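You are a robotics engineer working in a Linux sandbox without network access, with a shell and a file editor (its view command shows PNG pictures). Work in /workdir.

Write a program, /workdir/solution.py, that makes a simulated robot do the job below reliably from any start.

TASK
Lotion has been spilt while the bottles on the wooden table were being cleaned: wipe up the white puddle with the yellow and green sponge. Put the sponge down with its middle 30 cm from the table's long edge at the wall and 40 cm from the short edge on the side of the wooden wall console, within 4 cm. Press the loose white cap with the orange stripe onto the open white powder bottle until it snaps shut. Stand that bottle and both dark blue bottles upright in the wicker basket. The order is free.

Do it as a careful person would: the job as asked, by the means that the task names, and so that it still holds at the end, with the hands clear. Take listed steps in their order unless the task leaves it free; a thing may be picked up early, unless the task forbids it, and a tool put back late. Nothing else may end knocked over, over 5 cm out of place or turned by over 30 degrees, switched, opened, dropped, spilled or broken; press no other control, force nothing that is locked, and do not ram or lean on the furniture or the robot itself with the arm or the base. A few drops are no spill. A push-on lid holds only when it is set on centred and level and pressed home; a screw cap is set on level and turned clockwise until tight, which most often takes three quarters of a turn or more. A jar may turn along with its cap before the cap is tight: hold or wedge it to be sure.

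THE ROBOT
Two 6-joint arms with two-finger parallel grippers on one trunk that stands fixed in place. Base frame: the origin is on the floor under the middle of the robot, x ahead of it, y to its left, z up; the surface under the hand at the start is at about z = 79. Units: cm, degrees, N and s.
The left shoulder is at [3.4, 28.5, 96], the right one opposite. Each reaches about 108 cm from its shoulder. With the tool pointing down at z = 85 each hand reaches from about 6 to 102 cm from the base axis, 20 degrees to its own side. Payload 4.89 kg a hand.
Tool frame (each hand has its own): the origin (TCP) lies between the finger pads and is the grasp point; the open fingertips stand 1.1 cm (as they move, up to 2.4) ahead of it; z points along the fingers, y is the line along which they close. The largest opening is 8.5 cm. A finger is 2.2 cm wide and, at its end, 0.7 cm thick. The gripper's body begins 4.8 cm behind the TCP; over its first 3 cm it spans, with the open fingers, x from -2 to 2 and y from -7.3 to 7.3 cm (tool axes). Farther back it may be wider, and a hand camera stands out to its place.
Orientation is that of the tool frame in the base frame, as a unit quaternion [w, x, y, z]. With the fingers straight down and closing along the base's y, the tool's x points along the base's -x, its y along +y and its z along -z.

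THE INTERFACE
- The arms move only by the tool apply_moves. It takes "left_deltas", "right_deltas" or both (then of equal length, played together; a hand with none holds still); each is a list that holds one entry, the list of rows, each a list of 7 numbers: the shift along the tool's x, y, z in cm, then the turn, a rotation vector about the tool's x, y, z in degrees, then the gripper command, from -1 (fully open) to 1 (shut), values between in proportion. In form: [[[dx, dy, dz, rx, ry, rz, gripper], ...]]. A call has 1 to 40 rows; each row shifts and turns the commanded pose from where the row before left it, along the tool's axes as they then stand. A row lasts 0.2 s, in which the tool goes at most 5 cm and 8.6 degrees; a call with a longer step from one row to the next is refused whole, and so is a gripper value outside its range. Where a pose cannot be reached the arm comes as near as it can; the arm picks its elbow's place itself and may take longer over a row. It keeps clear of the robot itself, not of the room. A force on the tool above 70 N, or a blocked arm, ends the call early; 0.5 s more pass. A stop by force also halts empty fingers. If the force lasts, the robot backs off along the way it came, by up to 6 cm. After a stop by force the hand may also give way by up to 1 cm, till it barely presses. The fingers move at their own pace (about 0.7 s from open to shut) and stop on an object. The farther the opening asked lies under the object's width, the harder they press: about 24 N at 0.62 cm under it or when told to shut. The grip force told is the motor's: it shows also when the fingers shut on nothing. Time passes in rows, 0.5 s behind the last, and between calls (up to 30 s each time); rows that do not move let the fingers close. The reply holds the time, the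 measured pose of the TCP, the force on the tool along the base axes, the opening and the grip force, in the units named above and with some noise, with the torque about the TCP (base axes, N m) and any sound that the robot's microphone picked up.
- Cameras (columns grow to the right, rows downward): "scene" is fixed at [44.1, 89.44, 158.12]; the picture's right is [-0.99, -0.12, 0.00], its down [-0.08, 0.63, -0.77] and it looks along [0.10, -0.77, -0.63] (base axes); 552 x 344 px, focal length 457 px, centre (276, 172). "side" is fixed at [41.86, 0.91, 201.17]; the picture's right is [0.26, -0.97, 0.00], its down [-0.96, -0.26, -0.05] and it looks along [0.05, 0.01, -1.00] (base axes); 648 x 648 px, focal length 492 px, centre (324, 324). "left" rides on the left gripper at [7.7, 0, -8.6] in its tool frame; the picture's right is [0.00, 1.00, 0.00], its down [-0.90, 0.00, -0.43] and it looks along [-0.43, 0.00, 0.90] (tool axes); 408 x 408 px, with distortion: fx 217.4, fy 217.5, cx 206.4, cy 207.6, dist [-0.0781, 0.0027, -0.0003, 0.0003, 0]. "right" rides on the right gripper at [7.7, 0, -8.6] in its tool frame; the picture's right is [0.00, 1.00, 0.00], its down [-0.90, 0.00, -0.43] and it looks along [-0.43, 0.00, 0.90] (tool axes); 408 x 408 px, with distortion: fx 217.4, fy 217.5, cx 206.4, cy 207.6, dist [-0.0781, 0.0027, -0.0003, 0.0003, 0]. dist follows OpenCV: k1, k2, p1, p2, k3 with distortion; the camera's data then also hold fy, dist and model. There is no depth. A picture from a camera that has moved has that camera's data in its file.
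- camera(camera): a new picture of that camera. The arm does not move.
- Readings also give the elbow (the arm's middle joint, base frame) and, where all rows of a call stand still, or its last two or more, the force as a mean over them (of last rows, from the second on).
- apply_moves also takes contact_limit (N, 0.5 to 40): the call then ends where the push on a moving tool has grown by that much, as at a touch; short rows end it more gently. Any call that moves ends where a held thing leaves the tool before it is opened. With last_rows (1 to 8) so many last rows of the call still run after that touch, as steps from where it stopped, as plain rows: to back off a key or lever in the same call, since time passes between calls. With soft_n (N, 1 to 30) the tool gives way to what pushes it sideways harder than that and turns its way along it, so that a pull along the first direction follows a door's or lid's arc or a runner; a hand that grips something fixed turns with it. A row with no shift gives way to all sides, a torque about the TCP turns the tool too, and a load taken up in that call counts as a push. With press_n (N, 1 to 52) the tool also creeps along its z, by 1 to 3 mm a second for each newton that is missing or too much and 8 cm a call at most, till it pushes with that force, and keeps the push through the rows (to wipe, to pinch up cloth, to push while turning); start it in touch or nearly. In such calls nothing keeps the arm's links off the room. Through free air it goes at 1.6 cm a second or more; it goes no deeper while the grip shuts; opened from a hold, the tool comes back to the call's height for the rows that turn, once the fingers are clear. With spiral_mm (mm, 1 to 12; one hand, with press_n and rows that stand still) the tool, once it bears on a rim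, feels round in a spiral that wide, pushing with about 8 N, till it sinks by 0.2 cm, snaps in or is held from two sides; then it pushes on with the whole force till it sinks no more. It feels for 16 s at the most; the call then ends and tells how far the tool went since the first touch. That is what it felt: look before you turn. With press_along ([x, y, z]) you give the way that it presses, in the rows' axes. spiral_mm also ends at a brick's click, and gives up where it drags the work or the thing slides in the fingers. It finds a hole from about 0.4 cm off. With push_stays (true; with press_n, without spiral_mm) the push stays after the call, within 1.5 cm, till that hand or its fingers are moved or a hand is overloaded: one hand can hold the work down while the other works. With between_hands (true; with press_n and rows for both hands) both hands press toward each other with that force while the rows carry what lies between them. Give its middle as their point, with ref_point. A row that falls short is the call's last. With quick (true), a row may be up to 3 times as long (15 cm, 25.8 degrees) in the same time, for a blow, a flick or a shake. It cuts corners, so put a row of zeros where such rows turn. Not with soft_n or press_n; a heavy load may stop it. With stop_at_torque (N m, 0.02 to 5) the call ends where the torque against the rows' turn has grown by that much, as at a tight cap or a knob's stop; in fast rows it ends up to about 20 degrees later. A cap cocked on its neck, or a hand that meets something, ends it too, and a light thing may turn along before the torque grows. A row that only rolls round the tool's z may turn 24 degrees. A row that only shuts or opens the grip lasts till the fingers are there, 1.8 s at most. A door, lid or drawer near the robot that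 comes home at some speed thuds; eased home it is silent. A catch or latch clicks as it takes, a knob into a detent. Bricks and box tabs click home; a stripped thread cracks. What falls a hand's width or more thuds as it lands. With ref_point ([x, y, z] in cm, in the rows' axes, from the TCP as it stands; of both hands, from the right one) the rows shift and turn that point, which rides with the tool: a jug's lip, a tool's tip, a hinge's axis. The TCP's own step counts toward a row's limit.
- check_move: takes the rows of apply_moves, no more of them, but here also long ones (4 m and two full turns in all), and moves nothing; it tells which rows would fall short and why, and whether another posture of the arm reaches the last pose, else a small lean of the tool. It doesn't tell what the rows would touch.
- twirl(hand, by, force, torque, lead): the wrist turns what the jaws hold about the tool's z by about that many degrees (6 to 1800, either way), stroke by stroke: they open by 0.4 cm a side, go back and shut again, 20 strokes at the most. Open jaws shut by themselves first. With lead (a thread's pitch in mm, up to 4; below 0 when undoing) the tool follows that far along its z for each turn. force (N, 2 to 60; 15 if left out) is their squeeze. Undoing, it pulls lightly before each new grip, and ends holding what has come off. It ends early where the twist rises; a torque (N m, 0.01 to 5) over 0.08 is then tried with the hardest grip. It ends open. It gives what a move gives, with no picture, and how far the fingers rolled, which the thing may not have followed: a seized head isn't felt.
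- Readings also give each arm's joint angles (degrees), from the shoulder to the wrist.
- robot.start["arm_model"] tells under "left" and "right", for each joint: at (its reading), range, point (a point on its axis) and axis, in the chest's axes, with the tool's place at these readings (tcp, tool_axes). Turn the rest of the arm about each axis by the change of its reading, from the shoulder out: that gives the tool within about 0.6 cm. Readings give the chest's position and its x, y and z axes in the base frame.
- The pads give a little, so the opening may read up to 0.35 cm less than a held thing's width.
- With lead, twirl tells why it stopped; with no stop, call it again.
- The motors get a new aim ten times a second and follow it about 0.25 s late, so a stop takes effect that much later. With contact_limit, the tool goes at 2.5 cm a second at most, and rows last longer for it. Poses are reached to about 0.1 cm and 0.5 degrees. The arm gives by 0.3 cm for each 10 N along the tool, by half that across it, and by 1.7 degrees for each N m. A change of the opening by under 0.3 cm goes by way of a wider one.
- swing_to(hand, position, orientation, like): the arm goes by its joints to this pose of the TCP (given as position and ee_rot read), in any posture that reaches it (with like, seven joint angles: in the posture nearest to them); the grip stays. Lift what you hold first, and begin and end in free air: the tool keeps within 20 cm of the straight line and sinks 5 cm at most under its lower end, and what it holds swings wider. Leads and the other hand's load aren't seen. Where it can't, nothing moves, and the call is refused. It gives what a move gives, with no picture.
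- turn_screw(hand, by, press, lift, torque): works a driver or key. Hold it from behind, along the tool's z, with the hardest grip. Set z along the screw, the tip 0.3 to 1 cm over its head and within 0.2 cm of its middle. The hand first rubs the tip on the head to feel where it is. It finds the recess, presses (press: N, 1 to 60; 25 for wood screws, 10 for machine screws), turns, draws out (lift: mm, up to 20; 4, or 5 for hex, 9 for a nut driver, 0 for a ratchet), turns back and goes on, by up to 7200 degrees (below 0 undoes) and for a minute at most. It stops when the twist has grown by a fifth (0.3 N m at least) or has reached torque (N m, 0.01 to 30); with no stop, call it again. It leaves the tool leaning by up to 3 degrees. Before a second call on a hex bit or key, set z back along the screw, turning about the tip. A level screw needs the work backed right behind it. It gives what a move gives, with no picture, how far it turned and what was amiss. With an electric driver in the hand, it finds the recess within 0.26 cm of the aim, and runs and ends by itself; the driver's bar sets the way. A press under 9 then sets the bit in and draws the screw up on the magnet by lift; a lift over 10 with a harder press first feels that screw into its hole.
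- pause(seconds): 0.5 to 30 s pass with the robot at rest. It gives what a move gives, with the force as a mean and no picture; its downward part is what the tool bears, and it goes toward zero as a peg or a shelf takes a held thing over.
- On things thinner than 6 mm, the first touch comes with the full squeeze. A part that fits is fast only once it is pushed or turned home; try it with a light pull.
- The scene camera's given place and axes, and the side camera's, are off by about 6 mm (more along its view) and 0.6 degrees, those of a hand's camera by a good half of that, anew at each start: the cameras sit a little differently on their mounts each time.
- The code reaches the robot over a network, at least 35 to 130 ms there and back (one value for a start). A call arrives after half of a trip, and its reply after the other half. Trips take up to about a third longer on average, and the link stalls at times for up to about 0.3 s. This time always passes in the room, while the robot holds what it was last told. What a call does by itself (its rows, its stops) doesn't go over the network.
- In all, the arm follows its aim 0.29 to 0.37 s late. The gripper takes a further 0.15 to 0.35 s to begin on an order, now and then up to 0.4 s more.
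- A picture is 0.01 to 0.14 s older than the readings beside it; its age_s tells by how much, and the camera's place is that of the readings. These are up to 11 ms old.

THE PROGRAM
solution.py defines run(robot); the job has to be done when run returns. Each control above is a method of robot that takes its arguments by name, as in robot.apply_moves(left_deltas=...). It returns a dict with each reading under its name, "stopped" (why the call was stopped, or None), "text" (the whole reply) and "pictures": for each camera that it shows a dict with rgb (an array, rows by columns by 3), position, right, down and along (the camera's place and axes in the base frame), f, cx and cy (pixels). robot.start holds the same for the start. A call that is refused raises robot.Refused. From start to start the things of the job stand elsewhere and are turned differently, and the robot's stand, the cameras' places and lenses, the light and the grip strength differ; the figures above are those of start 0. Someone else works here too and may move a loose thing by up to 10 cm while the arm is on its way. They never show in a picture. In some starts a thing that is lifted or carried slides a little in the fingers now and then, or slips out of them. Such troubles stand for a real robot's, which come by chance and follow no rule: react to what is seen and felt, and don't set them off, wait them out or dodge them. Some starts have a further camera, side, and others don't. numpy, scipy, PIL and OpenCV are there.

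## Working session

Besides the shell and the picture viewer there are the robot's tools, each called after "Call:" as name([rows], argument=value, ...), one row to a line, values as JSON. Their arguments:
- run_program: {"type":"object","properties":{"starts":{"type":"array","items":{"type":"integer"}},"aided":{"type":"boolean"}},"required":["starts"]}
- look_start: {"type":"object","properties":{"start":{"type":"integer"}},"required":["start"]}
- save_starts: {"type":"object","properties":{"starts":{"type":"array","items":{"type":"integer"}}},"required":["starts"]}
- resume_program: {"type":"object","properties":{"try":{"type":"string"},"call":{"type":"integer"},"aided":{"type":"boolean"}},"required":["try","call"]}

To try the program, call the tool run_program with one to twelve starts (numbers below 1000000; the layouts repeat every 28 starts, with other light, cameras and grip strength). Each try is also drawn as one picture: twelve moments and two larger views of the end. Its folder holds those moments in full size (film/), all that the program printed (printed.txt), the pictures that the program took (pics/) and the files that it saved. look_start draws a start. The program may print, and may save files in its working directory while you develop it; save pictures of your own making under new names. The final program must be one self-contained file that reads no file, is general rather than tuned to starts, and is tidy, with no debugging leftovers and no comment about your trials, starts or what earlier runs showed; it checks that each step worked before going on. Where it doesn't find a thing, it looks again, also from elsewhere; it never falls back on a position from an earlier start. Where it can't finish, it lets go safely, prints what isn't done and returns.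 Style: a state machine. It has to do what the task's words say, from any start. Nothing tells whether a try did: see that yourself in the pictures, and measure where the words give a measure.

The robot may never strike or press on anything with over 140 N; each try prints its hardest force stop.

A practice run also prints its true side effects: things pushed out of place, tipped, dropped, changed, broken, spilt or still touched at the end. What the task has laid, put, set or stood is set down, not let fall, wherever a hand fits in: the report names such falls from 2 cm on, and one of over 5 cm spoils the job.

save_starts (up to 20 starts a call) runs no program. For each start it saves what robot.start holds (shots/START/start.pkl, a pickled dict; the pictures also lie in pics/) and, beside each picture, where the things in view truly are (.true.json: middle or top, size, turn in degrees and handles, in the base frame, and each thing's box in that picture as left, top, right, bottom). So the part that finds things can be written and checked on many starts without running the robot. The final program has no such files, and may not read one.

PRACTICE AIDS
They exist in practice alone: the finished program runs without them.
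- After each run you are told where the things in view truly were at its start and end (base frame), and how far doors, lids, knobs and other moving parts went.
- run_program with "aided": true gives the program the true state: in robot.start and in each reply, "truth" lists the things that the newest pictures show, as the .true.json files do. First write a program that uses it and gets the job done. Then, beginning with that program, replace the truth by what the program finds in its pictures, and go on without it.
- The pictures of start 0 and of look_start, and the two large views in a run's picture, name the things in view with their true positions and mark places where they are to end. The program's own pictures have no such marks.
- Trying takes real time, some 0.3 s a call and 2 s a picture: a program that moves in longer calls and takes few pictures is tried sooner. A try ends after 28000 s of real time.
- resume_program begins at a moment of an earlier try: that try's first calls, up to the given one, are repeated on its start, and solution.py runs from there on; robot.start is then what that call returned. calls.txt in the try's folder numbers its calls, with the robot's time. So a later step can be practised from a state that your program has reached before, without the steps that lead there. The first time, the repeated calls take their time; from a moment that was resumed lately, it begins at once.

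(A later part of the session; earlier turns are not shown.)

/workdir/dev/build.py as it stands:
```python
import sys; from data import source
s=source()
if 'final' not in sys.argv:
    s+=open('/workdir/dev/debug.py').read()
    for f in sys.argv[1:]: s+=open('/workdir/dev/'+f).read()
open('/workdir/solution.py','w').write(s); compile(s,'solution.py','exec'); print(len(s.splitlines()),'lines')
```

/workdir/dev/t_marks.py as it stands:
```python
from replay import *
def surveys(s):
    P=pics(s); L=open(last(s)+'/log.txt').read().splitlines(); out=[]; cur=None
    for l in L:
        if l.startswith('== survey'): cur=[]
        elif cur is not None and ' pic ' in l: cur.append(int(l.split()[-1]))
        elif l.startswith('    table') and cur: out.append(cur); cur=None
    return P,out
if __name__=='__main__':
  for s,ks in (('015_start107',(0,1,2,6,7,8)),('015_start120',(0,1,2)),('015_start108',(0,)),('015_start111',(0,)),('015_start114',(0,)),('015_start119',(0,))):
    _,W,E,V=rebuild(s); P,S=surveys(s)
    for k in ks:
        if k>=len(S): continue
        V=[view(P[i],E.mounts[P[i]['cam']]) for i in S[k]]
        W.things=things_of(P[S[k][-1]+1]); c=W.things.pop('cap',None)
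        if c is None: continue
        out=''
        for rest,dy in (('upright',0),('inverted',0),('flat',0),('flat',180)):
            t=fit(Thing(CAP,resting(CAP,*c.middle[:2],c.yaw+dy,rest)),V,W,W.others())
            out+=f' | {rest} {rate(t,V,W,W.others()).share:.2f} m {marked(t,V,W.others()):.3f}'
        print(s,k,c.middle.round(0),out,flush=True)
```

View /workdir/dev/m1.png

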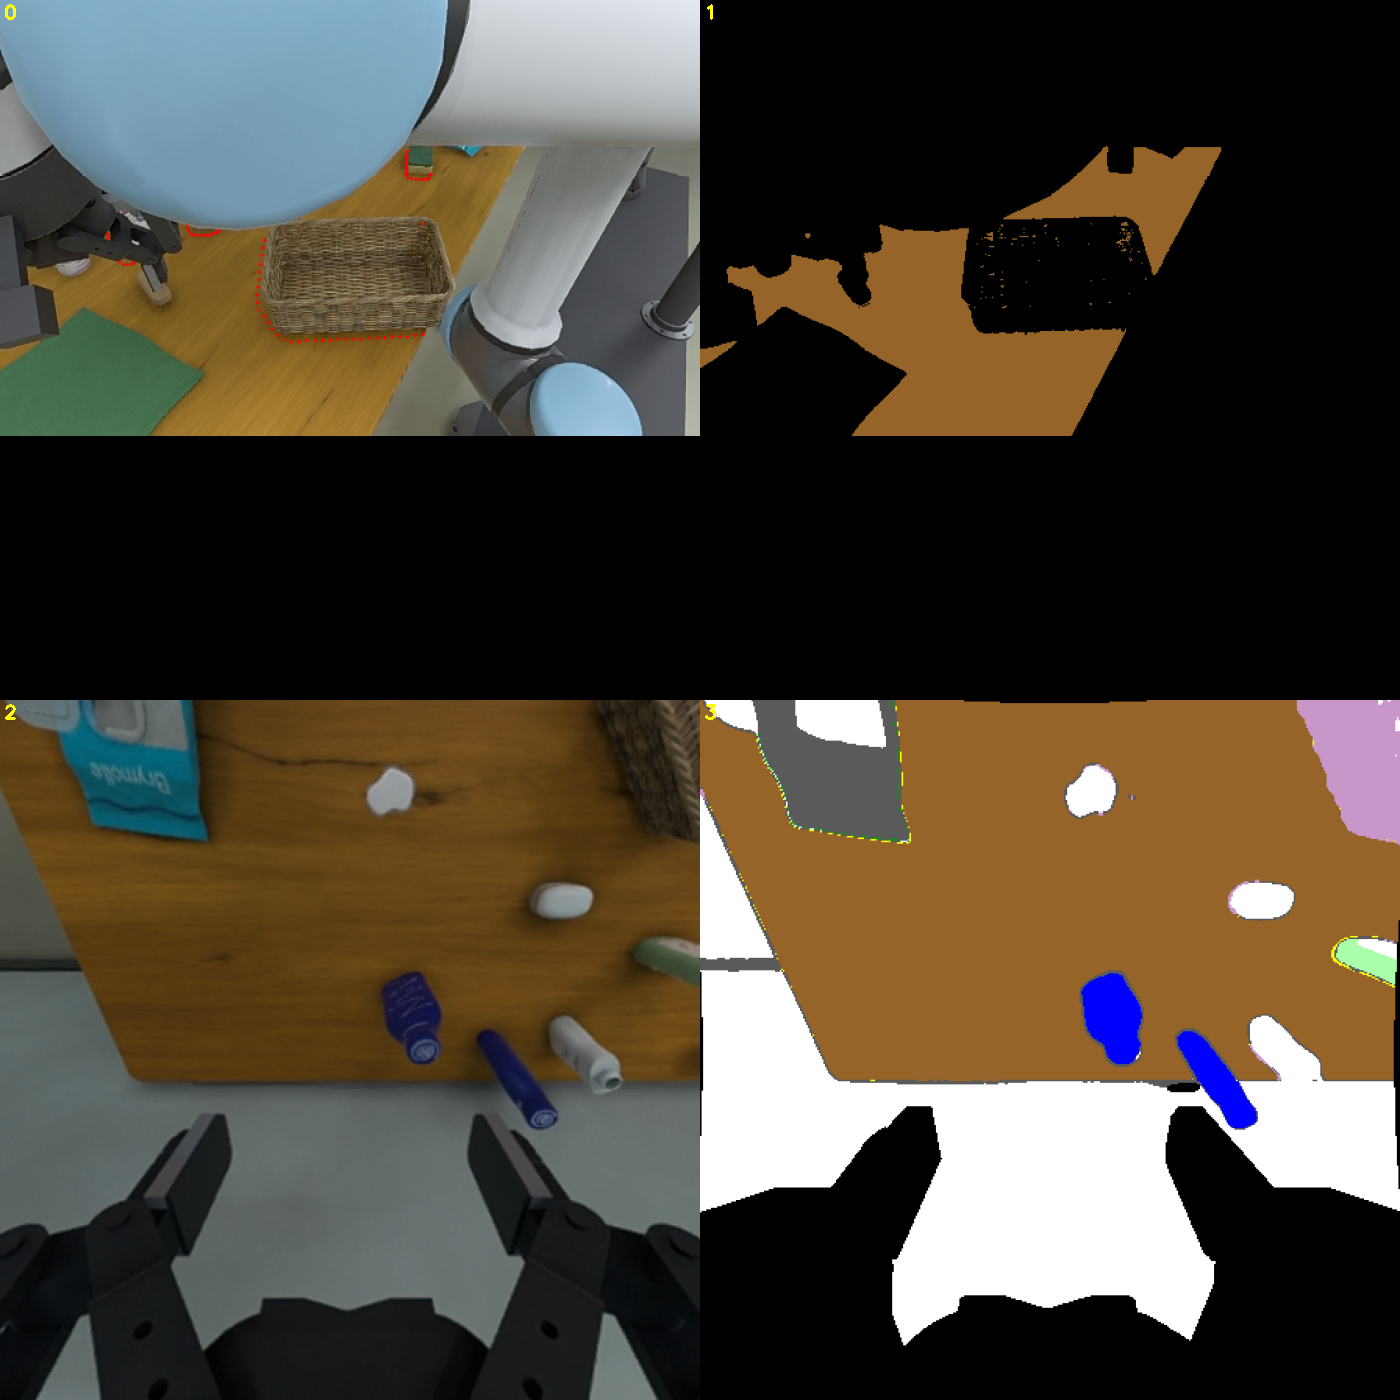

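```bash
cd /workdir/dev; python build.py; R="019_start305 019_start312 019_start314 019_start320 021_start309 021_start316 021_start324"; (NOWB=1 python t_eval.py $R > a.txt 2>&1 &) ; python t_eval.py $R > b.txt 2>&1; sleep 5; cat a.txt; echo; cat b.txt
```

```text
1969 lines
('load', 'blue bottle') 14 share mean 0.93 min 0.87 err mean 0.12 max 0.24
('load', 'cap') 7 share mean 0.85 min 0.74 err mean 0.08 max 0.12
('load', 'powder bottle') 7 share mean 0.88 min 0.81 err mean 0.06 max 0.12
('look', 'blue bottle') 34 share mean 0.91 min 0.72 err mean 0.10 max 0.24
('look', 'cap') 12 share mean 0.83 min 0.70 err mean 0.14 max 0.46
('look', 'powder bottle') 7 share mean 0.91 min 0.82 err mean 0.07 max 0.16
('look-basket', 'blue bottle') 26 share mean 0.90 min 0.70 err mean 0.12 max 0.32
('look-basket', 'capped powder bottle') 20 share mean 0.88 min 0.70 err mean 0.08 max 0.15
('look-basket', 'powder bottle') 18 share mean 0.90 min 0.77 err mean 0.09 max 0.46
('survey-basket', 'blue bottle') 14 share mean 0.91 min 0.83 err mean 0.11 max 0.25
('survey-basket', 'capped powder bottle') 7 share mean 0.92 min 0.89 err mean 0.09 max 0.15

('load', 'blue bottle') 14 share mean 0.93 min 0.87 err mean 0.12 max 0.24
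('load', 'cap') 7 share mean 0.86 min 0.75 err mean 0.08 max 0.13
('load', 'powder bottle') 7 share mean 0.88 min 0.78 err mean 0.06 max 0.14
('look', 'blue bottle') 34 share mean 0.92 min 0.82 err mean 0.09 max 0.23
('look', 'cap') 12 share mean 0.83 min 0.65 err mean 0.13 max 0.43
('look', 'powder bottle') 7 share mean 0.91 min 0.82 err mean 0.07 max 0.16
('look-basket', 'blue bottle') 26 share mean 0.90 min 0.71 err mean 0.12 max 0.30
('look-basket', 'capped powder bottle') 20 share mean 0.91 min 0.80 err mean 0.08 max 0.15
('look-basket', 'powder bottle') 18 share mean 0.91 min 0.84 err mean 0.09 max 0.46
('survey-basket', 'blue bottle') 14 share mean 0.91 min 0.83 err mean 0.11 max 0.24
('survey-basket', 'capped powder bottle') 7 share mean 0.93 min 0.90 err mean 0.09 max 0.15
```

Call:
run_program(starts=[308,401,404,409,422,403,406,412,413,414,416,419], aided=true)

```text
start 308: the program ran to its end; ended at 342 s after 187 calls; force stops 0; side effects: none; picture: runs/025_start308/film.png
truly, at the start (base frame, cm): sponge middle [32.3, -21.9, 80.6]; wooden table top [65.0, 10.0, 79.0], turned -90.0 degrees; powder bottle middle [94.0, 15.3, 86.3], turned 23.0 degrees; wicker basket middle [47.6, 21.7, 84.5], turned 133.0 degrees; lotion bottle middle [96.3, 3.8, 88.4], turned 50.0 degrees; lotion bottle middle [85.4, -13.5, 88.4], turned -64.0 degrees; flip lid middle [79.2, 25.2, 96.9], turned to -0.0 degrees (shut 0.0, open 150.0); lotion bottle middle [79.2, 25.2, 87.7], turned -90.0 degrees; bottle cap middle [85.4, -13.5, 97.5], turned -64.0 degrees
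truly, at the end (base frame, cm): sponge middle [74.3, -24.8, 80.6]; wooden table top [65.0, 10.0, 79.0], turned -90.0 degrees; powder bottle middle [47.6, 21.6, 87.1], turned 28.0 degrees; wicker basket middle [47.6, 21.7, 84.5], turned 133.0 degrees; lotion bottle middle [54.2, 14.5, 89.2], turned 46.0 degrees; lotion bottle middle [41.2, 28.7, 89.2], turned 42.0 degrees; wipes lid middle [48.9, -52.1, 84.5], turned to 163.2 degrees (shut 0.0, open 172.0)
truly, parts that move: flip lid turns from 0 (shut) to 150 (open) degrees: -0 at the start, -0 to -0 on the way, -0 at the end; wipes lid turns from 0 (shut) to 172 (open) degrees: 163.2 at the start, 163.2 to 163.2 on the way, 163.2 at the end
The job is done.
calls 187 t 341.6 cpu 24

start 401: the program ran to its end; ended at 386 s after 201 calls; force stops 0; side effects: none; picture: runs/025_start401/film.png
truly, at the start (base frame, cm): sponge middle [30.3, -13.1, 80.6]; wooden table top [65.0, 15.0, 79.0], turned -90.0 degrees; powder bottle middle [100.5, -11.2, 86.3], turned -31.0 degrees; wicker basket middle [34.5, 16.1, 84.5], turned 85.0 degrees; lotion bottle middle [85.8, -11.6, 88.4], turned 58.0 degrees; lotion bottle middle [77.5, -31.8, 88.4], turned -57.0 degrees; bottle cap middle [77.5, -31.8, 97.5], turned -57.0 degrees; wet wipe middle [50.1, -39.5, 82.6], its own corners [[44.1, -36.8, 81.6], [56.2, -38.3, 81.6], [56.6, -34.7, 82.7], [45.4, -35.7, 83.1]], 47% lying open; bottle cap middle [85.8, -11.6, 97.5], turned 58.0 degrees; wipes lid middle [48.9, -47.1, 84.5], turned to 163.2 degrees (shut 0.0, open 172.0); wet wipe middle [49.6, -41.8, 81.5], its own corners [[43.5, -40.0, 81.6], [55.8, -41.5, 81.6], [56.4, -36.6, 81.4], [44.1, -35.0, 81.4]], 67% lying open; wet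 wipes pack middle [49.7, -40.8, 81.2], turned -7.0 degrees
truly, at the end (base frame, cm): sponge middle [74.8, -19.9, 80.6]; wooden table top [65.0, 15.0, 79.0], turned -90.0 degrees; powder bottle middle [34.4, 16.2, 87.1], turned 175.0 degrees; wicker basket middle [34.5, 16.1, 84.5], turned 85.0 degrees; lotion bottle middle [33.9, 6.7, 89.2], turned -5.0 degrees; lotion bottle middle [36.1, 25.3, 89.2], turned 174.0 degrees
truly, parts that move: wipes lid turns from 0 (shut) to 172 (open) degrees: 163.2 at the start, 163.2 to 163.2 on the way, 163.2 at the end; flip lid turns from 0 (shut) to 150 (open) degrees: -0 at the start, -0 to -0 on the way, -0 at the end
The job is done.
calls 201 t 386.0 cpu 23

start 404: the program ran to its end; ended at 419 s after 206 calls; force stops 0; side effects: none; picture: runs/025_start404/film.png
truly, at the start (base frame, cm): sponge middle [37.1, -28.0, 80.6]; wooden table top [60.0, 10.0, 79.0], turned -90.0 degrees; powder bottle middle [85.0, -7.5, 86.3], turned -142.0 degrees; wicker basket middle [35.2, 0.4, 84.5], turned 95.0 degrees; lotion bottle middle [68.2, -1.8, 88.4], turned -180.0 degrees; lotion bottle middle [96.4, -13.6, 88.4], turned -105.0 degrees; bottle cap middle [68.2, -1.8, 97.5], turned -179.0 degrees; wet wipe middle [45.1, -44.5, 82.6], its own corners [[39.1, -41.8, 81.6], [51.2, -43.2, 81.6], [51.6, -39.7, 82.7], [40.4, -40.7, 83.1]], 47% lying open; wet wipe middle [44.6, -46.8, 81.5], its own corners [[38.5, -45.0, 81.6], [50.9, -46.5, 81.6], [51.4, -41.6, 81.4], [39.1, -40.0, 81.4]], 67% lying open; wet wipes pack middle [44.7, -45.8, 81.2], turned -7.0 degrees; wipes lid middle [43.9, -52.1, 84.5], turned to 163.2 degrees (shut 0.0, open 172.0)
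truly, at the end (base frame, cm): sponge middle [69.8, -24.7, 80.6]; wooden table top [60.0, 10.0, 79.0], turned -90.0 degrees; powder bottle middle [35.3, 0.3, 87.1], turned -178.0 degrees; wicker basket middle [35.2, 0.4, 84.5], turned 95.0 degrees; lotion bottle middle [34.0, 9.9, 89.2], turned -175.0 degrees; lotion bottle middle [35.8, -9.0, 89.2], turned 4.0 degrees; wipes lid middle [43.9, -52.1, 84.5], turned to 163.2 degrees (shut 0.0, open 172.0)
truly, parts that move: wipes lid turns from 0 (shut) to 172 (open) degrees: 163.2 at the start, 163.2 to 163.2 on the way, 163.2 at the end; flip lid turns from 0 (shut) to 150 (open) degrees: -0 at the start, -0 to -0 on the way, -0 at the end
The job is done.
calls 206 t 418.0 cpu 25

start 409: the program ran to its end; ended at 345 s after 188 calls; force stops 0; side effects: none; picture: runs/025_start409/film.png
truly, at the start (base frame, cm): sponge middle [45.2, -21.6, 80.6]; wooden table top [65.0, 10.0, 79.0], turned -90.0 degrees; powder bottle middle [76.4, -1.7, 86.3], turned -161.0 degrees; wicker basket middle [36.3, 18.6, 84.5], turned -76.0 degrees; lotion bottle middle [97.4, 7.7, 88.4], turned 43.0 degrees; lotion bottle middle [98.2, -2.5, 88.4], turned 1.0 degrees; flip lid middle [84.2, 25.2, 96.9], turned to -0.0 degrees (shut 0.0, open 150.0); wet wipe middle [50.1, -44.5, 82.6], its own corners [[44.1, -41.8, 81.6], [56.2, -43.3, 81.6], [56.6, -39.7, 82.7], [45.4, -40.7, 83.1]], 47% lying open; wet wipe middle [49.8, -44.8, 81.5], its own corners [[43.5, -45.0, 81.6], [55.8, -46.7, 81.7], [55.2, -51.5, 81.5], [42.9, -50.1, 81.5]], 66% lying open; wet wipe middle [49.6, -46.8, 81.5], its own corners [[43.5, -45.0, 81.6], [55.8, -46.5, 81.6], [56.4, -41.6, 81.4], [44.1, -40.0, 81.4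]], 67% lying open; wet wipes pack middle [49.7, -45.8, 81.2], turned -7.0 degrees; wipes lid middle [48.9, -52.1, 84.5], turned to 163.2 degrees (shut 0.0, open 172.0); lotion bottle middle [84.2, 25.2, 87.7], turned -90.0 degrees; nail brush middle [75.0, 42.0, 80.7], turned -20.0 degrees; bottle cap middle [72.0, 7.0, 81.0], turned -90.0 degrees
truly, at the end (base frame, cm): sponge middle [74.8, -24.9, 80.6]; wooden table top [65.0, 10.0, 79.0], turned -90.0 degrees; powder bottle middle [36.3, 18.7, 87.1], turned -166.0 degrees; wicker basket middle [36.3, 18.6, 84.5], turned -76.0 degrees; lotion bottle middle [33.7, 28.2, 89.2], turned -167.0 degrees; lotion bottle middle [38.3, 9.4, 89.2], turned 16.0 degrees; wipes lid middle [48.9, -52.1, 84.5], turned to 163.2 degrees (shut 0.0, open 172.0)
truly, parts that move: flip lid turns from 0 (shut) to 150 (open) degrees: -0 at the start, -0 to -0 on the way, -0 at the end; wipes lid turns from 0 (shut) to 172 (open) degrees: 163.2 at the start, 163.2 to 163.2 on the way, 163.2 at the end
The job is done.
calls 188 t 344.4 cpu 25

start 422: the program ran to its end; ended at 363 s after 176 calls; force stops 0; side effects: none; picture: runs/025_start422/film.png
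truly, at the start (base frame, cm): sponge middle [30.6, -13.7, 80.6]; wooden table top [60.0, 10.0, 79.0], turned -90.0 degrees; powder bottle middle [74.7, -3.3, 86.3], turned 113.0 degrees; wicker basket middle [40.0, 12.3, 84.5], turned -25.0 degrees; lotion bottle middle [81.2, 9.1, 88.4], turned -66.0 degrees; lotion bottle middle [87.7, -26.7, 88.4], turned 131.0 degrees; bottle cap middle [81.2, 9.1, 97.5], turned -66.0 degrees; bottle cap middle [67.0, 7.0, 81.0], turned -90.0 degrees; flip lid middle [88.5, 25.2, 96.9], turned to -0.0 degrees (shut 0.0, open 150.0); nail brush middle [70.0, 42.0, 80.7], turned -20.0 degrees; wet wipe middle [45.1, -44.5, 82.6], its own corners [[39.1, -41.8, 81.6], [51.2, -43.3, 81.6], [51.6, -39.7, 82.7], [40.4, -40.7, 83.1]], 47% lying open
truly, at the end (base frame, cm): sponge middle [69.8, -24.6, 80.6]; wooden table top [60.0, 10.0, 79.0], turned -90.0 degrees; powder bottle middle [40.0, 12.2, 87.1], turned -131.0 degrees; wicker basket middle [40.0, 12.3, 84.5], turned -25.0 degrees; lotion bottle middle [48.3, 8.2, 89.2], turned 66.0 degrees; lotion bottle middle [31.7, 16.3, 89.2], turned -115.0 degrees; wipes lid middle [43.9, -52.1, 84.5], turned to 163.2 degrees (shut 0.0, open 172.0)
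truly, parts that move: flip lid turns from 0 (shut) to 150 (open) degrees: -0 at the start, -0 to -0 on the way, -0 at the end; wipes lid turns from 0 (shut) to 172 (open) degrees: 163.2 at the start, 163.2 to 163.2 on the way, 163.2 at the end
The job is done.
calls 176 t 362.8 cpu 25

start 403: the program ran to its end; ended at 356 s after 192 calls; force stops 0; side effects: none; picture: runs/025_start403/film.png
truly, at the start (base frame, cm): sponge middle [29.9, -18.5, 80.6]; wooden table top [65.0, 10.0, 79.0], turned -90.0 degrees; powder bottle middle [88.6, 0.2, 86.3], turned 167.0 degrees; wicker basket middle [45.3, 15.3, 84.5], turned 106.0 degrees; lotion bottle middle [84.0, 22.2, 88.4], turned -47.0 degrees; lotion bottle middle [89.9, -10.6, 88.4], turned 46.0 degrees; wet wipe middle [50.1, -44.5, 82.6], its own corners [[44.1, -41.8, 81.6], [56.2, -43.3, 81.6], [56.6, -39.7, 82.7], [45.4, -40.7, 83.1]], 47% lying open; wet wipes pack middle [49.7, -45.8, 81.2], turned -7.0 degrees; wipes lid middle [48.9, -52.1, 84.5], turned to 163.2 degrees (shut 0.0, open 172.0)
truly, at the end (base frame, cm): sponge middle [74.5, -24.6, 80.6]; wooden table top [65.0, 10.0, 79.0], turned -90.0 degrees; powder bottle middle [45.4, 15.4, 87.1], turned -161.0 degrees; wicker basket middle [45.3, 15.3, 84.5], turned 106.0 degrees; lotion bottle middle [42.2, 24.8, 89.2], turned 24.0 degrees; lotion bottle middle [47.9, 6.0, 89.2], turned 16.0 degrees; wipes lid middle [48.9, -52.1, 84.5], turned to 163.2 degrees (shut 0.0, open 172.0)
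truly, parts that move: wipes lid turns from 0 (shut) to 172 (open) degrees: 163.2 at the start, 163.2 to 163.2 on the way, 163.2 at the end; flip lid turns from 0 (shut) to 150 (open) degrees: -0 at the start, -0 to -0 on the way, -0 at the end
The job is done.
calls 192 t 355.8 cpu 19

start 406: the program ran to its end; ended at 327 s after 175 calls; force stops 0; side effects: none; picture: runs/025_start406/film.png
truly, at the start (base frame, cm): sponge middle [35.4, -23.3, 80.6]; wooden table top [60.0, 5.0, 79.0], turned -90.0 degrees; powder bottle middle [79.8, 25.5, 86.3], turned -119.0 degrees; wicker basket middle [46.9, 8.6, 84.5], turned 88.0 degrees; lotion bottle middle [91.0, 2.3, 88.4], turned -36.0 degrees; lotion bottle middle [81.6, -30.6, 88.4], turned 99.0 degrees; bottle cap middle [81.6, -30.6, 97.5], turned 99.0 degrees; flip lid middle [89.3, 20.2, 96.9], turned to -0.0 degrees (shut 0.0, open 150.0)
truly, at the end (base frame, cm): sponge middle [69.4, -29.7, 80.6]; wooden table top [60.0, 5.0, 79.0], turned -90.0 degrees; powder bottle middle [47.0, 8.6, 87.1], turned -179.0 degrees; wicker basket middle [46.9, 8.6, 84.5], turned 88.0 degrees; lotion bottle middle [47.4, 18.0, 89.2], turned -2.0 degrees; lotion bottle middle [46.6, -1.1, 89.2], turned 177.0 degrees; wipes lid middle [43.9, -57.1, 84.5], turned to 163.2 degrees (shut 0.0, open 172.0); wet wipe middle [44.6, -51.8, 81.5], its own corners [[38.5, -50.0, 81.6], [50.8, -51.5, 81.6], [51.4, -46.6, 81.4], [39.1, -45.0, 81.4]], 67% lying open; wet wipe middle [45.1, -49.5, 82.6], its own corners [[39.1, -46.8, 81.6], [51.2, -48.3, 81.6], [51.6, -44.7, 82.7], [40.4, -45.7, 83.1]], 47% lying open
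truly, parts that move: flip lid turns from 0 (shut) to 150 (open) degrees: -0 at the start, -0 to -0 on the way, -0 at the end; wipes lid turns from 0 (shut) to 172 (open) degrees: 163.2 at the start, 163.2 to 163.2 on the way, 163.2 at the end
The job is done.
calls 175 t 326.9 cpu 18

start 412: the program ran to its end; ended at 364 s after 192 calls; force stops 0; side effects: none; picture: runs/025_start412/film.png
truly, at the start (base frame, cm): sponge middle [48.5, -18.8, 80.6]; wooden table top [70.0, 5.0, 79.0], turned -90.0 degrees; powder bottle middle [95.5, -12.9, 86.3], turned 22.0 degrees; wicker basket middle [41.5, 25.8, 84.5], turned -87.0 degrees; lotion bottle middle [92.8, 9.1, 88.4], turned 91.0 degrees; lotion bottle middle [90.7, -28.0, 88.4], turned -147.0 degrees; flip lid middle [86.3, 20.2, 96.9], turned to -0.0 degrees (shut 0.0, open 150.0)
truly, at the end (base frame, cm): sponge middle [79.4, -29.4, 80.6]; wooden table top [70.0, 5.0, 79.0], turned -90.0 degrees; powder bottle middle [41.4, 25.8, 87.1], turned 19.0 degrees; wicker basket middle [41.5, 25.8, 84.5], turned -87.0 degrees; lotion bottle middle [42.2, 16.3, 89.2], turned 5.0 degrees; lotion bottle middle [40.8, 35.1, 89.2], turned 5.0 degrees; bottle cap middle [40.8, 35.1, 98.3], turned 5.0 degrees; wipes lid middle [53.9, -57.1, 84.5], turned to 163.2 degrees (shut 0.0, open 172.0)
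truly, parts that move: flip lid turns from 0 (shut) to 150 (open) degrees: -0 at the start, -0 to -0 on the way, -0 at the end; wipes lid turns from 0 (shut) to 172 (open) degrees: 163.2 at the start, 163.2 to 163.2 on the way, 163.2 at the end
The job is done.
calls 192 t 363.4 cpu 23

start 413: the program ran to its end; ended at 332 s after 186 calls; force stops 0; side effects: none; picture: runs/025_start413/film.png
truly, at the start (base frame, cm): sponge middle [37.8, -10.3, 80.6]; wooden table top [65.0, 10.0, 79.0], turned -90.0 degrees; powder bottle middle [76.1, 17.9, 86.3], turned 159.0 degrees; wicker basket middle [47.8, 27.4, 84.5], turned -154.0 degrees; lotion bottle middle [81.9, 4.6, 88.4], turned -143.0 degrees; lotion bottle middle [85.5, -7.9, 88.4], turned 161.0 degrees; wet wipe middle [50.1, -44.5, 82.6], its own corners [[44.1, -41.8, 81.6], [56.2, -43.3, 81.6], [56.6, -39.7, 82.7], [45.4, -40.7, 83.1]], 47% lying open; wet wipes pack middle [49.7, -45.8, 81.2], turned -7.0 degrees; bottle cap middle [85.5, -7.9, 97.5], turned 161.0 degrees; wipes lid middle [48.9, -52.1, 84.5], turned to 163.2 degrees (shut 0.0, open 172.0); bottle cap middle [81.9, 4.6, 97.5], turned -143.0 degrees; flip lid middle [88.5, 35.2, 96.9], turned to -0.0 degrees (shut 0.0, open 150.0)
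truly, at the end (base frame, cm): sponge middle [74.1, -24.8, 80.6]; wooden table top [65.0, 10.0, 79.0], turned -90.0 degrees; powder bottle middle [47.8, 27.4, 87.1], turned 131.0 degrees; wicker basket middle [47.8, 27.4, 84.5], turned -154.0 degrees; lotion bottle middle [39.3, 23.3, 89.2], turned 115.0 degrees; lotion bottle middle [56.2, 31.5, 89.2], turned 116.0 degrees; wipes lid middle [48.9, -52.1, 84.5], turned to 163.2 degrees (shut 0.0, open 172.0)
truly, parts that move: wipes lid turns from 0 (shut) to 172 (open) degrees: 163.2 at the start, 163.2 to 163.2 on the way, 163.2 at the end; flip lid turns from 0 (shut) to 150 (open) degrees: -0 at the start, -0 to -0 on the way, -0 at the end
The job is done.
calls 186 t 331.2 cpu 29

start 414: the program ran to its end; ended at 570 s after 313 calls; force stops 0; side effects: blue bottle tipped; white bottle tipped; picture: runs/025_start414/film.png
truly, at the start (base frame, cm): sponge middle [42.1, -22.4, 80.6]; wooden table top [65.0, 15.0, 79.0], turned -90.0 degrees; powder bottle middle [83.0, 30.0, 86.3], turned -161.0 degrees; wicker basket middle [41.7, 32.0, 84.5], turned 157.0 degrees; lotion bottle middle [81.9, 16.8, 88.4], turned 98.0 degrees; lotion bottle middle [90.9, -39.6, 88.4], turned 151.0 degrees; bottle cap middle [81.9, 16.8, 97.5], turned 98.0 degrees; flip lid middle [88.5, 20.8, 96.9], turned to -0.0 degrees (shut 0.0, open 150.0); nail brush middle [75.0, 47.0, 80.7], turned -20.0 degrees; wet wipe middle [50.1, -39.5, 82.6], its own corners [[44.1, -36.8, 81.6], [56.2, -38.3, 81.6], [56.6, -34.7, 82.7], [45.4, -35.7, 83.1]], 47% lying open; lotion bottle middle [88.5, 20.8, 87.7], turned -90.0 degrees; bottle cap middle [72.0, 12.0, 81.0], turned -90.0 degrees; wet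 wipes pack middle [49.7, -40.8, 81.2], turned -7.0 degrees; wipes lid middle [48.9, -47.1, 84.5], turned to 163.2 degrees (shut 0.0, open 172.0)
truly, at the end (base frame, cm): sponge middle [74.3, -19.7, 80.6]; wooden table top [65.0, 15.0, 79.0], turned -90.0 degrees; powder bottle middle [35.8, 31.5, 81.9], turned -115.0 degrees; wicker basket middle [41.5, 32.1, 84.5], turned 157.0 degrees; lotion bottle middle [47.3, 34.6, 82.0], turned 60.0 degrees; lotion bottle middle [48.5, 26.5, 89.2], turned 157.0 degrees; bottle cap middle [48.5, 26.5, 98.3], turned 157.0 degrees
truly, parts that move: flip lid turns from 0 (shut) to 150 (open) degrees: -0 at the start, -0 to -0 on the way, -0 at the end; wipes lid turns from 0 (shut) to 172 (open) degrees: 163.2 at the start, 163.2 to 163.2 on the way, 163.2 at the end
Trouble: the powder bottle is not where it was
Not done: standing the powder bottle in the basket; standing the blue bottle in the basket.
calls 313 t 569.3 cpu 47

start 416: the program ran to its end; ended at 355 s after 191 calls; force stops 0; side effects: none; picture: runs/025_start416/film.png
truly, at the start (base frame, cm): sponge middle [43.8, -26.8, 80.6]; wooden table top [60.0, 10.0, 79.0], turned -90.0 degrees; powder bottle middle [78.7, -3.9, 86.3], turned 26.0 degrees; wicker basket middle [35.7, 9.7, 84.5], turned -57.0 degrees; lotion bottle middle [86.3, -28.7, 88.4], turned -31.0 degrees; lotion bottle middle [83.4, -17.3, 88.4], turned 155.0 degrees; wet wipe middle [45.1, -44.5, 82.6], its own corners [[39.1, -41.8, 81.6], [51.2, -43.2, 81.6], [51.6, -39.7, 82.7], [40.4, -40.7, 83.1]], 47% lying open; bottle cap middle [67.0, 7.0, 81.0], turned -90.0 degrees; wipes lid middle [43.9, -52.1, 84.5], turned to 163.2 degrees (shut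 0.0, open 172.0); flip lid middle [83.5, 17.5, 96.9], turned to -0.0 degrees (shut 0.0, open 150.0); wet wipe middle [44.6, -46.8, 81.5], its own corners [[38.5, -45.0, 81.6], [50.9, -46.5, 81.6], [51.4, -41.6, 81.4], [39.1, -40.0, 81.4]], 67% lying open; bottle cap middle [86.3, -28.7, 97.5], turned -31.0 degrees; wet wipes pack middle [44.7, -45.8, 81.2], turned -7.0 degrees
truly, at the end (base frame, cm): sponge middle [69.9, -24.6, 80.6]; wooden table top [60.0, 10.0, 79.0], turned -90.0 degrees; powder bottle middle [35.9, 9.6, 87.1], turned 33.0 degrees; wicker basket middle [35.7, 9.7, 84.5], turned -57.0 degrees; lotion bottle middle [40.9, 1.8, 89.2], turned 32.0 degrees; lotion bottle middle [30.4, 17.4, 89.2], turned -149.0 degrees; wipes lid middle [43.9, -52.1, 84.5], turned to 163.2 degrees (shut 0.0, open 172.0)
truly, parts that move: wipes lid turns from 0 (shut) to 172 (open) degrees: 163.2 at the start, 163.2 to 163.2 on the way, 163.2 at the end; flip lid turns from 0 (shut) to 150 (open) degrees: -0 at the start, -0 to -0 on the way, -0 at the end
The job is done.
calls 191 t 355.2 cpu 23

start 419: the program ran to its end; ended at 377 s after 197 calls; force stops 0; side effects: none; picture: runs/025_start419/film.png
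truly, at the start (base frame, cm): sponge middle [29.6, -12.4, 80.6]; wooden table top [65.0, 5.0, 79.0], turned -90.0 degrees; powder bottle middle [85.5, -11.7, 86.3], turned -28.0 degrees; wicker basket middle [37.9, 16.2, 84.5], turned -176.0 degrees; lotion bottle middle [101.9, 9.6, 88.4], turned 170.0 degrees; lotion bottle middle [87.3, -37.1, 88.4], turned -135.0 degrees; wet wipe middle [50.1, -49.5, 82.6], its own corners [[44.1, -46.8, 81.6], [56.2, -48.2, 81.6], [56.6, -44.7, 82.7], [45.4, -45.7, 83.1]], 47% lying open; wet wipes pack middle [49.7, -50.8, 81.2], turned -7.0 degrees; wet wipe middle [49.6, -51.8, 81.5], its own corners [[43.5, -50.0, 81.6], [55.9, -51.5, 81.6], [56.4, -46.6, 81.4], [44.1, -45.0, 81.4]], 67% lying open; bottle cap middle [87.3, -37.1, 97.5], turned -135.0 degrees; wipes lid middle [48.9, -57.1, 84.5], turned to 163.2 degrees (shut 0.0, open 172.0)
truly, at the end (base frame, cm): sponge middle [74.3, -29.9, 80.6]; wooden table top [65.0, 5.0, 79.0], turned -90.0 degrees; powder bottle middle [38.1, 16.1, 87.1], turned 93.0 degrees; wicker basket middle [37.9, 16.2, 84.5], turned -176.0 degrees; lotion bottle middle [47.1, 16.5, 89.2], turned 92.0 degrees; lotion bottle middle [27.9, 15.3, 89.2], turned -80.0 degrees; wipes lid middle [48.9, -57.1, 84.5], turned to 163.2 degrees (shut 0.0, open 172.0)
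truly, parts that move: wipes lid turns from 0 (shut) to 172 (open) degrees: 163.2 at the start, 163.2 to 163.2 on the way, 163.2 at the end; flip lid turns from 0 (shut) to 150 (open) degrees: -0 at the start, -0 to -0 on the way, -0 at the end
The job is done.
calls 197 t 377.1 cpu 25
```

```bash
cd /workdir/dev; cat lg.py; python lg.py 414 | cut -c1-170 | head -150
```

```text
"short log: python lg.py START [from]"
import sys,glob,re
for s in sys.argv[1:]:
    d=sorted(glob.glob(f'/workdir/runs/*_start{s}'))[-1]; print('####',d[-12:]); insurvey=False
    for i,l in enumerate(open(d+'/log.txt').read().splitlines(),1):
        if l.startswith('=='): insurvey='survey' in l
        m=re.search(r'lean ([\d.]+) err (\[.*\]) yaw (\S+) truetilt (\S+)',l)
        odd=(m and (abs(float(m[1])-float(m[4].replace('None','0')))>8 or max(map(abs,eval(m[2])))>1.0 or (insurvey and float(m[1])>1))) or 'MISSING' in l
        low=re.match(r'    (close \[|load )([-\d.]+)',l)
        if l.startswith(('!!','   plan','== survey')) or odd or (low and float(low[2])<0.6) or re.search('70 N|thud|pop|blocked',l) or ('traces' in l and 'traces 0' not in l): print(i,l[:170])
#### 025_start414
1 == survey 
40    plan powder bottle put left 1.1 [18.0, 30.0, 0.0] 4.1
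71    plan cap cap left 2.5 [-89.0, -0.0, 0.0] 4.1
103    plan blue bottle put left 0.5 [8.0, -0.0, 0.0] 4.1
135    plan other blue bottle put right 0.6 [1.0, 15.0, 0.0] 4.1
157 !! put the powder bottle is not where it was
175 == survey other blue bottle
205     blue bottle [46.7, 34.8, 82.0] yaw -119 lean 90.0 err [-0.21, -0.02, -0.0] yaw 1 truetilt 89
207     powder bottle [34.5, 32.0, 81.9] yaw -115 lean 90.0 err [-0.21, -0.04, -0.0] yaw -0 truetilt 90
211    plan other blue bottle put left 0.0 [-1.0, 0.0, 0.0] 4.1
242    plan sponge wipe right 0.2 [-68.0, -0.0, 0.0] 6.4
286 == survey 
316     blue bottle [46.7, 34.8, 82.0] yaw -119 lean 90.0 err [-0.21, -0.02, -0.0] yaw 1 truetilt 89
318     powder bottle [34.5, 32.0, 81.9] yaw -115 lean 90.0 err [-0.21, -0.04, -0.0] yaw -0 truetilt 90
322 == survey 
349     blue bottle [46.7, 34.8, 82.0] yaw -119 lean 90.0 err [-0.21, -0.02, -0.0] yaw 1 truetilt 89
351     powder bottle [34.5, 32.0, 81.9] yaw -115 lean 90.0 err [-0.21, -0.04, -0.0] yaw -0 truetilt 90
355 == survey 
382     blue bottle [46.7, 34.8, 82.0] yaw -119 lean 90.0 err [-0.21, -0.02, -0.0] yaw 1 truetilt 89
384     powder bottle [34.5, 32.0, 81.9] yaw -115 lean 90.0 err [-0.21, -0.04, -0.0] yaw -0 truetilt 90
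388 == survey 
415     blue bottle [46.7, 34.8, 82.0] yaw -119 lean 90.0 err [-0.21, -0.02, -0.0] yaw 1 truetilt 89
417     powder bottle [34.5, 32.0, 81.9] yaw -115 lean 90.0 err [-0.21, -0.04, -0.0] yaw -0 truetilt 90
421 == survey 
```

View /workdir/runs/025_start414/film.png

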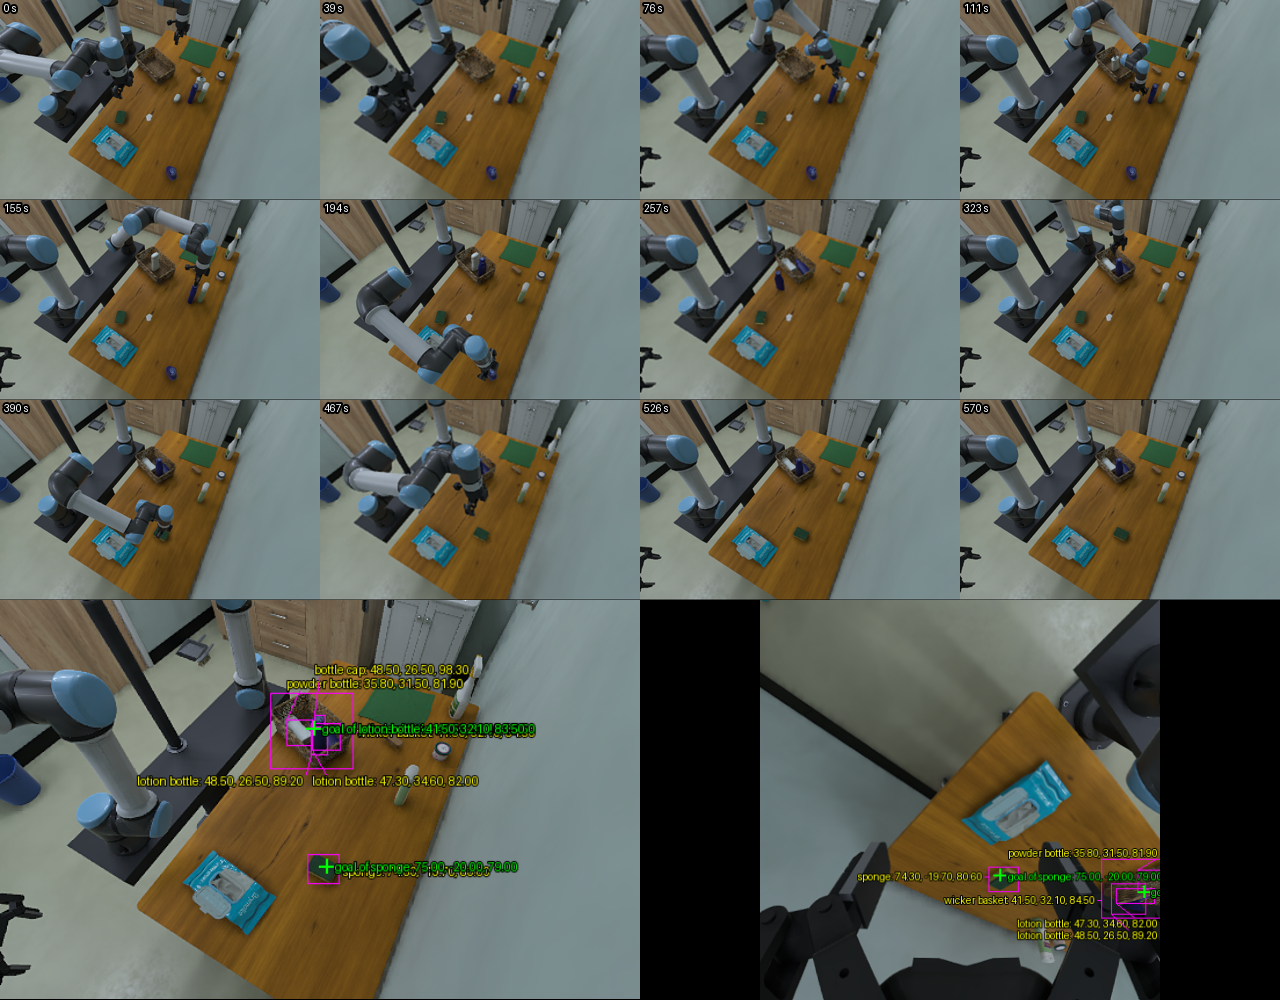

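```bash
cd /workdir/dev; sed -n 100,176p ../runs/025_start414/log.txt | cut -c1-190
```

```text
72 141.8 l 1 [41.48, 32.08, 96.1] F [0.15, 0.1, 0.3] gap 6.94 0.0   
73 143.1 l 3 [41.48, 32.08, 96.1] F [0.05, -0.17, 0.14] gap 6.94 0.1   
74 145.4 l 8 [41.39, 32.07, 102.45] F [0.9, 0.0, 1.1] gap 6.94 0.2   
   plan blue bottle put left 0.5 [8.0, -0.0, 0.0] 4.1
== take blue bottle
75 154.6 l 16 [81.67, 16.8, 103.79] F [0.2, 0.3, 0.7] gap 6.94 0.1   
76 pic scene 31
77 pic side 32
78 pic left 33
    close [0.93, 108.0]
    blue bottle [81.9, 16.8, 88.8] yaw 97 lean 0.0 err [0.01, -0.01, 0.0] yaw -1 truetilt 0
79 156.0 l 2 [81.81, 16.85, 102.38] F [-0.3, -0.3, 1.5] gap 6.94 0.1   
80 159.3 l 13 [81.83, 16.84, 96.7] F [0.3, 0.2, 1.0] gap 6.94 0.1 {'contact_limit': 6}  
81 160.5 l 2 [81.87, 16.76, 97.36] F [0.3, -0.6, -0.1] gap 6.94 0.2 {'contact_limit': 6}  
82 pic left 34
83 162.8 l 1 [81.86, 16.77, 97.36] F [-0.35, 0.21, -0.17] gap 4.47 26.3   
== put blue bottle
84 164.5 l 5 [81.91, 16.8, 100.43] F [-0.1, -0.1, -3.2] gap 4.47 25.3   
85 169.1 l 19 [50.24, 28.31, 111.15] F [0.0, -0.6, -4.1] gap 4.47 25.7   
86 170.3 l 2 [50.37, 28.25, 111.92] F [-0.3, -0.3, -2.8] gap 4.47 25.9 {'contact_limit': 6}  
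87 pic scene 35
88 pic side 36
89 pic left 37
    load 0.93
    blue bottle [50.4, 28.2, 103.3] yaw 69 lean 1.2 err [0.12, -0.04, -0.14] yaw 1 truetilt 1
90 171.6 l 1 [50.06, 28.47, 111.27] F [-0.4, -0.5, -3.5] gap 4.47 25.7   
91 177.9 l 32 [50.14, 28.4, 98.19] F [0.1, -0.7, -3.3] gap 4.47 26.2 {'contact_limit': 3.5} stopped in row 29 (left hand): the force on the tool changed by as much as was a 
92 179.2 l 1 [50.13, 28.4, 98.2] F [0.11, 0.03, -0.48] gap 7.36 0.1   
93 180.5 l 3 [50.13, 28.4, 98.19] F [0.01, -0.27, 0.11] gap 7.36 0.0   
94 182.6 l 7 [50.01, 28.48, 105.16] F [-0.2, -0.2, 0.5] gap 7.36 0.2   
95 pic scene 38
96 pic side 39
97 pic left 40
    close [0.94, 115.0]
    blue bottle [50.2, 28.4, 89.6] yaw 66 lean 0.0 err [0.02, -0.04, 0.0] yaw 1 truetilt 0
   plan other blue bottle put right 0.6 [1.0, 15.0, 0.0] 4.1
== take other blue bottle
98 187.3 l 14 [55.86, 54.0, 130.0] F [-0.1, -0.2, 0.5] gap 7.36 0.1   
99 188.6 r 1 [38.02, -70.05, 122.0] F [0.0, -0.21, 0.1] gap 6.91 0.0   
100 193.5 r 21 [89.06, -39.67, 104.21] F [0.1, 1.7, 0.1] gap 6.91 0.1   
101 pic scene 41
102 pic side 42
103 pic right 43
    close [0.97, 141.0]
    other blue bottle [90.9, -39.7, 88.8] yaw 151 lean 0.0 err [-0.05, -0.06, 0.0] yaw -0 truetilt 0
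104 195.1 r 2 [89.42, -39.8, 102.85] F [0.2, 0.4, -0.4] gap 6.91 0.0   
105 198.4 r 13 [90.94, -39.81, 97.31] F [-0.2, -0.9, 0.4] gap 6.91 0.0 {'contact_limit': 6}  
106 199.5 r 2 [90.83, -39.62, 97.42] F [-0.6, -0.1, 0.3] gap 6.91 0.1 {'contact_limit': 6}  
107 pic right 44
108 201.1 r 1 [90.83, -39.61, 97.43] F [-0.38, -0.03, -0.15] gap 4.18 25.6   
== put other blue bottle
109 202.8 r 5 [90.86, -39.62, 100.41] F [-0.8, -0.1, 0.0] gap 3.99 25.7   
110 208.7 r 25 [74.12, 6.57, 119.43] F [0.4, 0.3, -3.4] gap 3.99 25.8   
111 214.2 r 24 [33.13, 35.58, 111.87] F [1.6, -0.4, -2.8] gap 3.99 25.3   
112 pic scene 45
113 pic side 46
114 pic right 47
!! put the powder bottle is not where it was
== recover other blue bottle
115 221.8 r 29 [40.18, 7.92, 101.4] F [-0.6, -0.6, -2.9] gap 3.99 25.6   
116 pic scene 48
117 pic side 49
118 pic right 50
    load 0.88
    other blue bottle [40.2, 7.9, 90.0] yaw -179 lean 0.3 err [-0.14, -0.08, 0.23] yaw 1 truetilt 0
119 223.7 r 3 [40.17, 7.92, 104.12] F [-0.4, 1.3, -3.8] gap 3.99 25.6   
120 226.3 r 13 [40.24, 7.94, 100.43] F [-0.1, 0.4, -1.8] gap 3.99 25.5 {'contact_limit': 3.5} stopped in row 10 (right hand): the force on the tool changed by as much as was  
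121 227.8 r 1 [40.24, 7.94, 100.43] F [-0.26, 0.03, -0.65] gap 6.83 0.1   
122 229.1 r 3 [40.24, 7.94, 100.43] F [0.17, -0.05, 0.05] gap 6.83 0.2   
123 231.2 r 7 [38.64, 6.98, 107.19] F [0.1, -0.4, -0.2] gap 6.83 0.1   
124 pic scene 51
125 pic side 52
126 pic right 53
    close [0.92, 147.0]
    other blue bottle [40.2, 8.0, 88.8] yaw 179 lean 0.0 err [-0.14, -0.02, 0.0] yaw 0 truetilt 0
== survey other blue bottle
127 232.8 l 1 [55.88, 53.99, 129.99] F [-0.13, -0.03, -0.06] gap 8.52 0.1   
```

```bash
cd /workdir/dev; python replay.py 414 41 42 45 46 47 40; ls ../runs/025_start414 ../runs/025_start414/film; sed -n 105,116p ../runs/025_start414/calls.txt | cut -c1-300
```

```text
../runs/025_start414:
calls.txt
film
film.png
log.txt
pics
pics.pkl
printed.txt
solution.py

../runs/025_start414/film:
00_0s.png
01_39s.png
02_76s.png
03_111s.png
04_155s.png
05_194s.png
06_257s.png
07_323s.png
08_390s.png
09_467s.png
10_526s.png
11_570s.png
105 198.4 s apply_moves
106 199.5 s apply_moves
107 199.5 s camera
108 201.1 s apply_moves
109 202.8 s apply_moves
110 208.7 s apply_moves
111 214.2 s apply_moves
112 214.3 s camera
113 214.3 s camera
114 214.5 s camera
115 221.8 s apply_moves
116 221.9 s camera
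```

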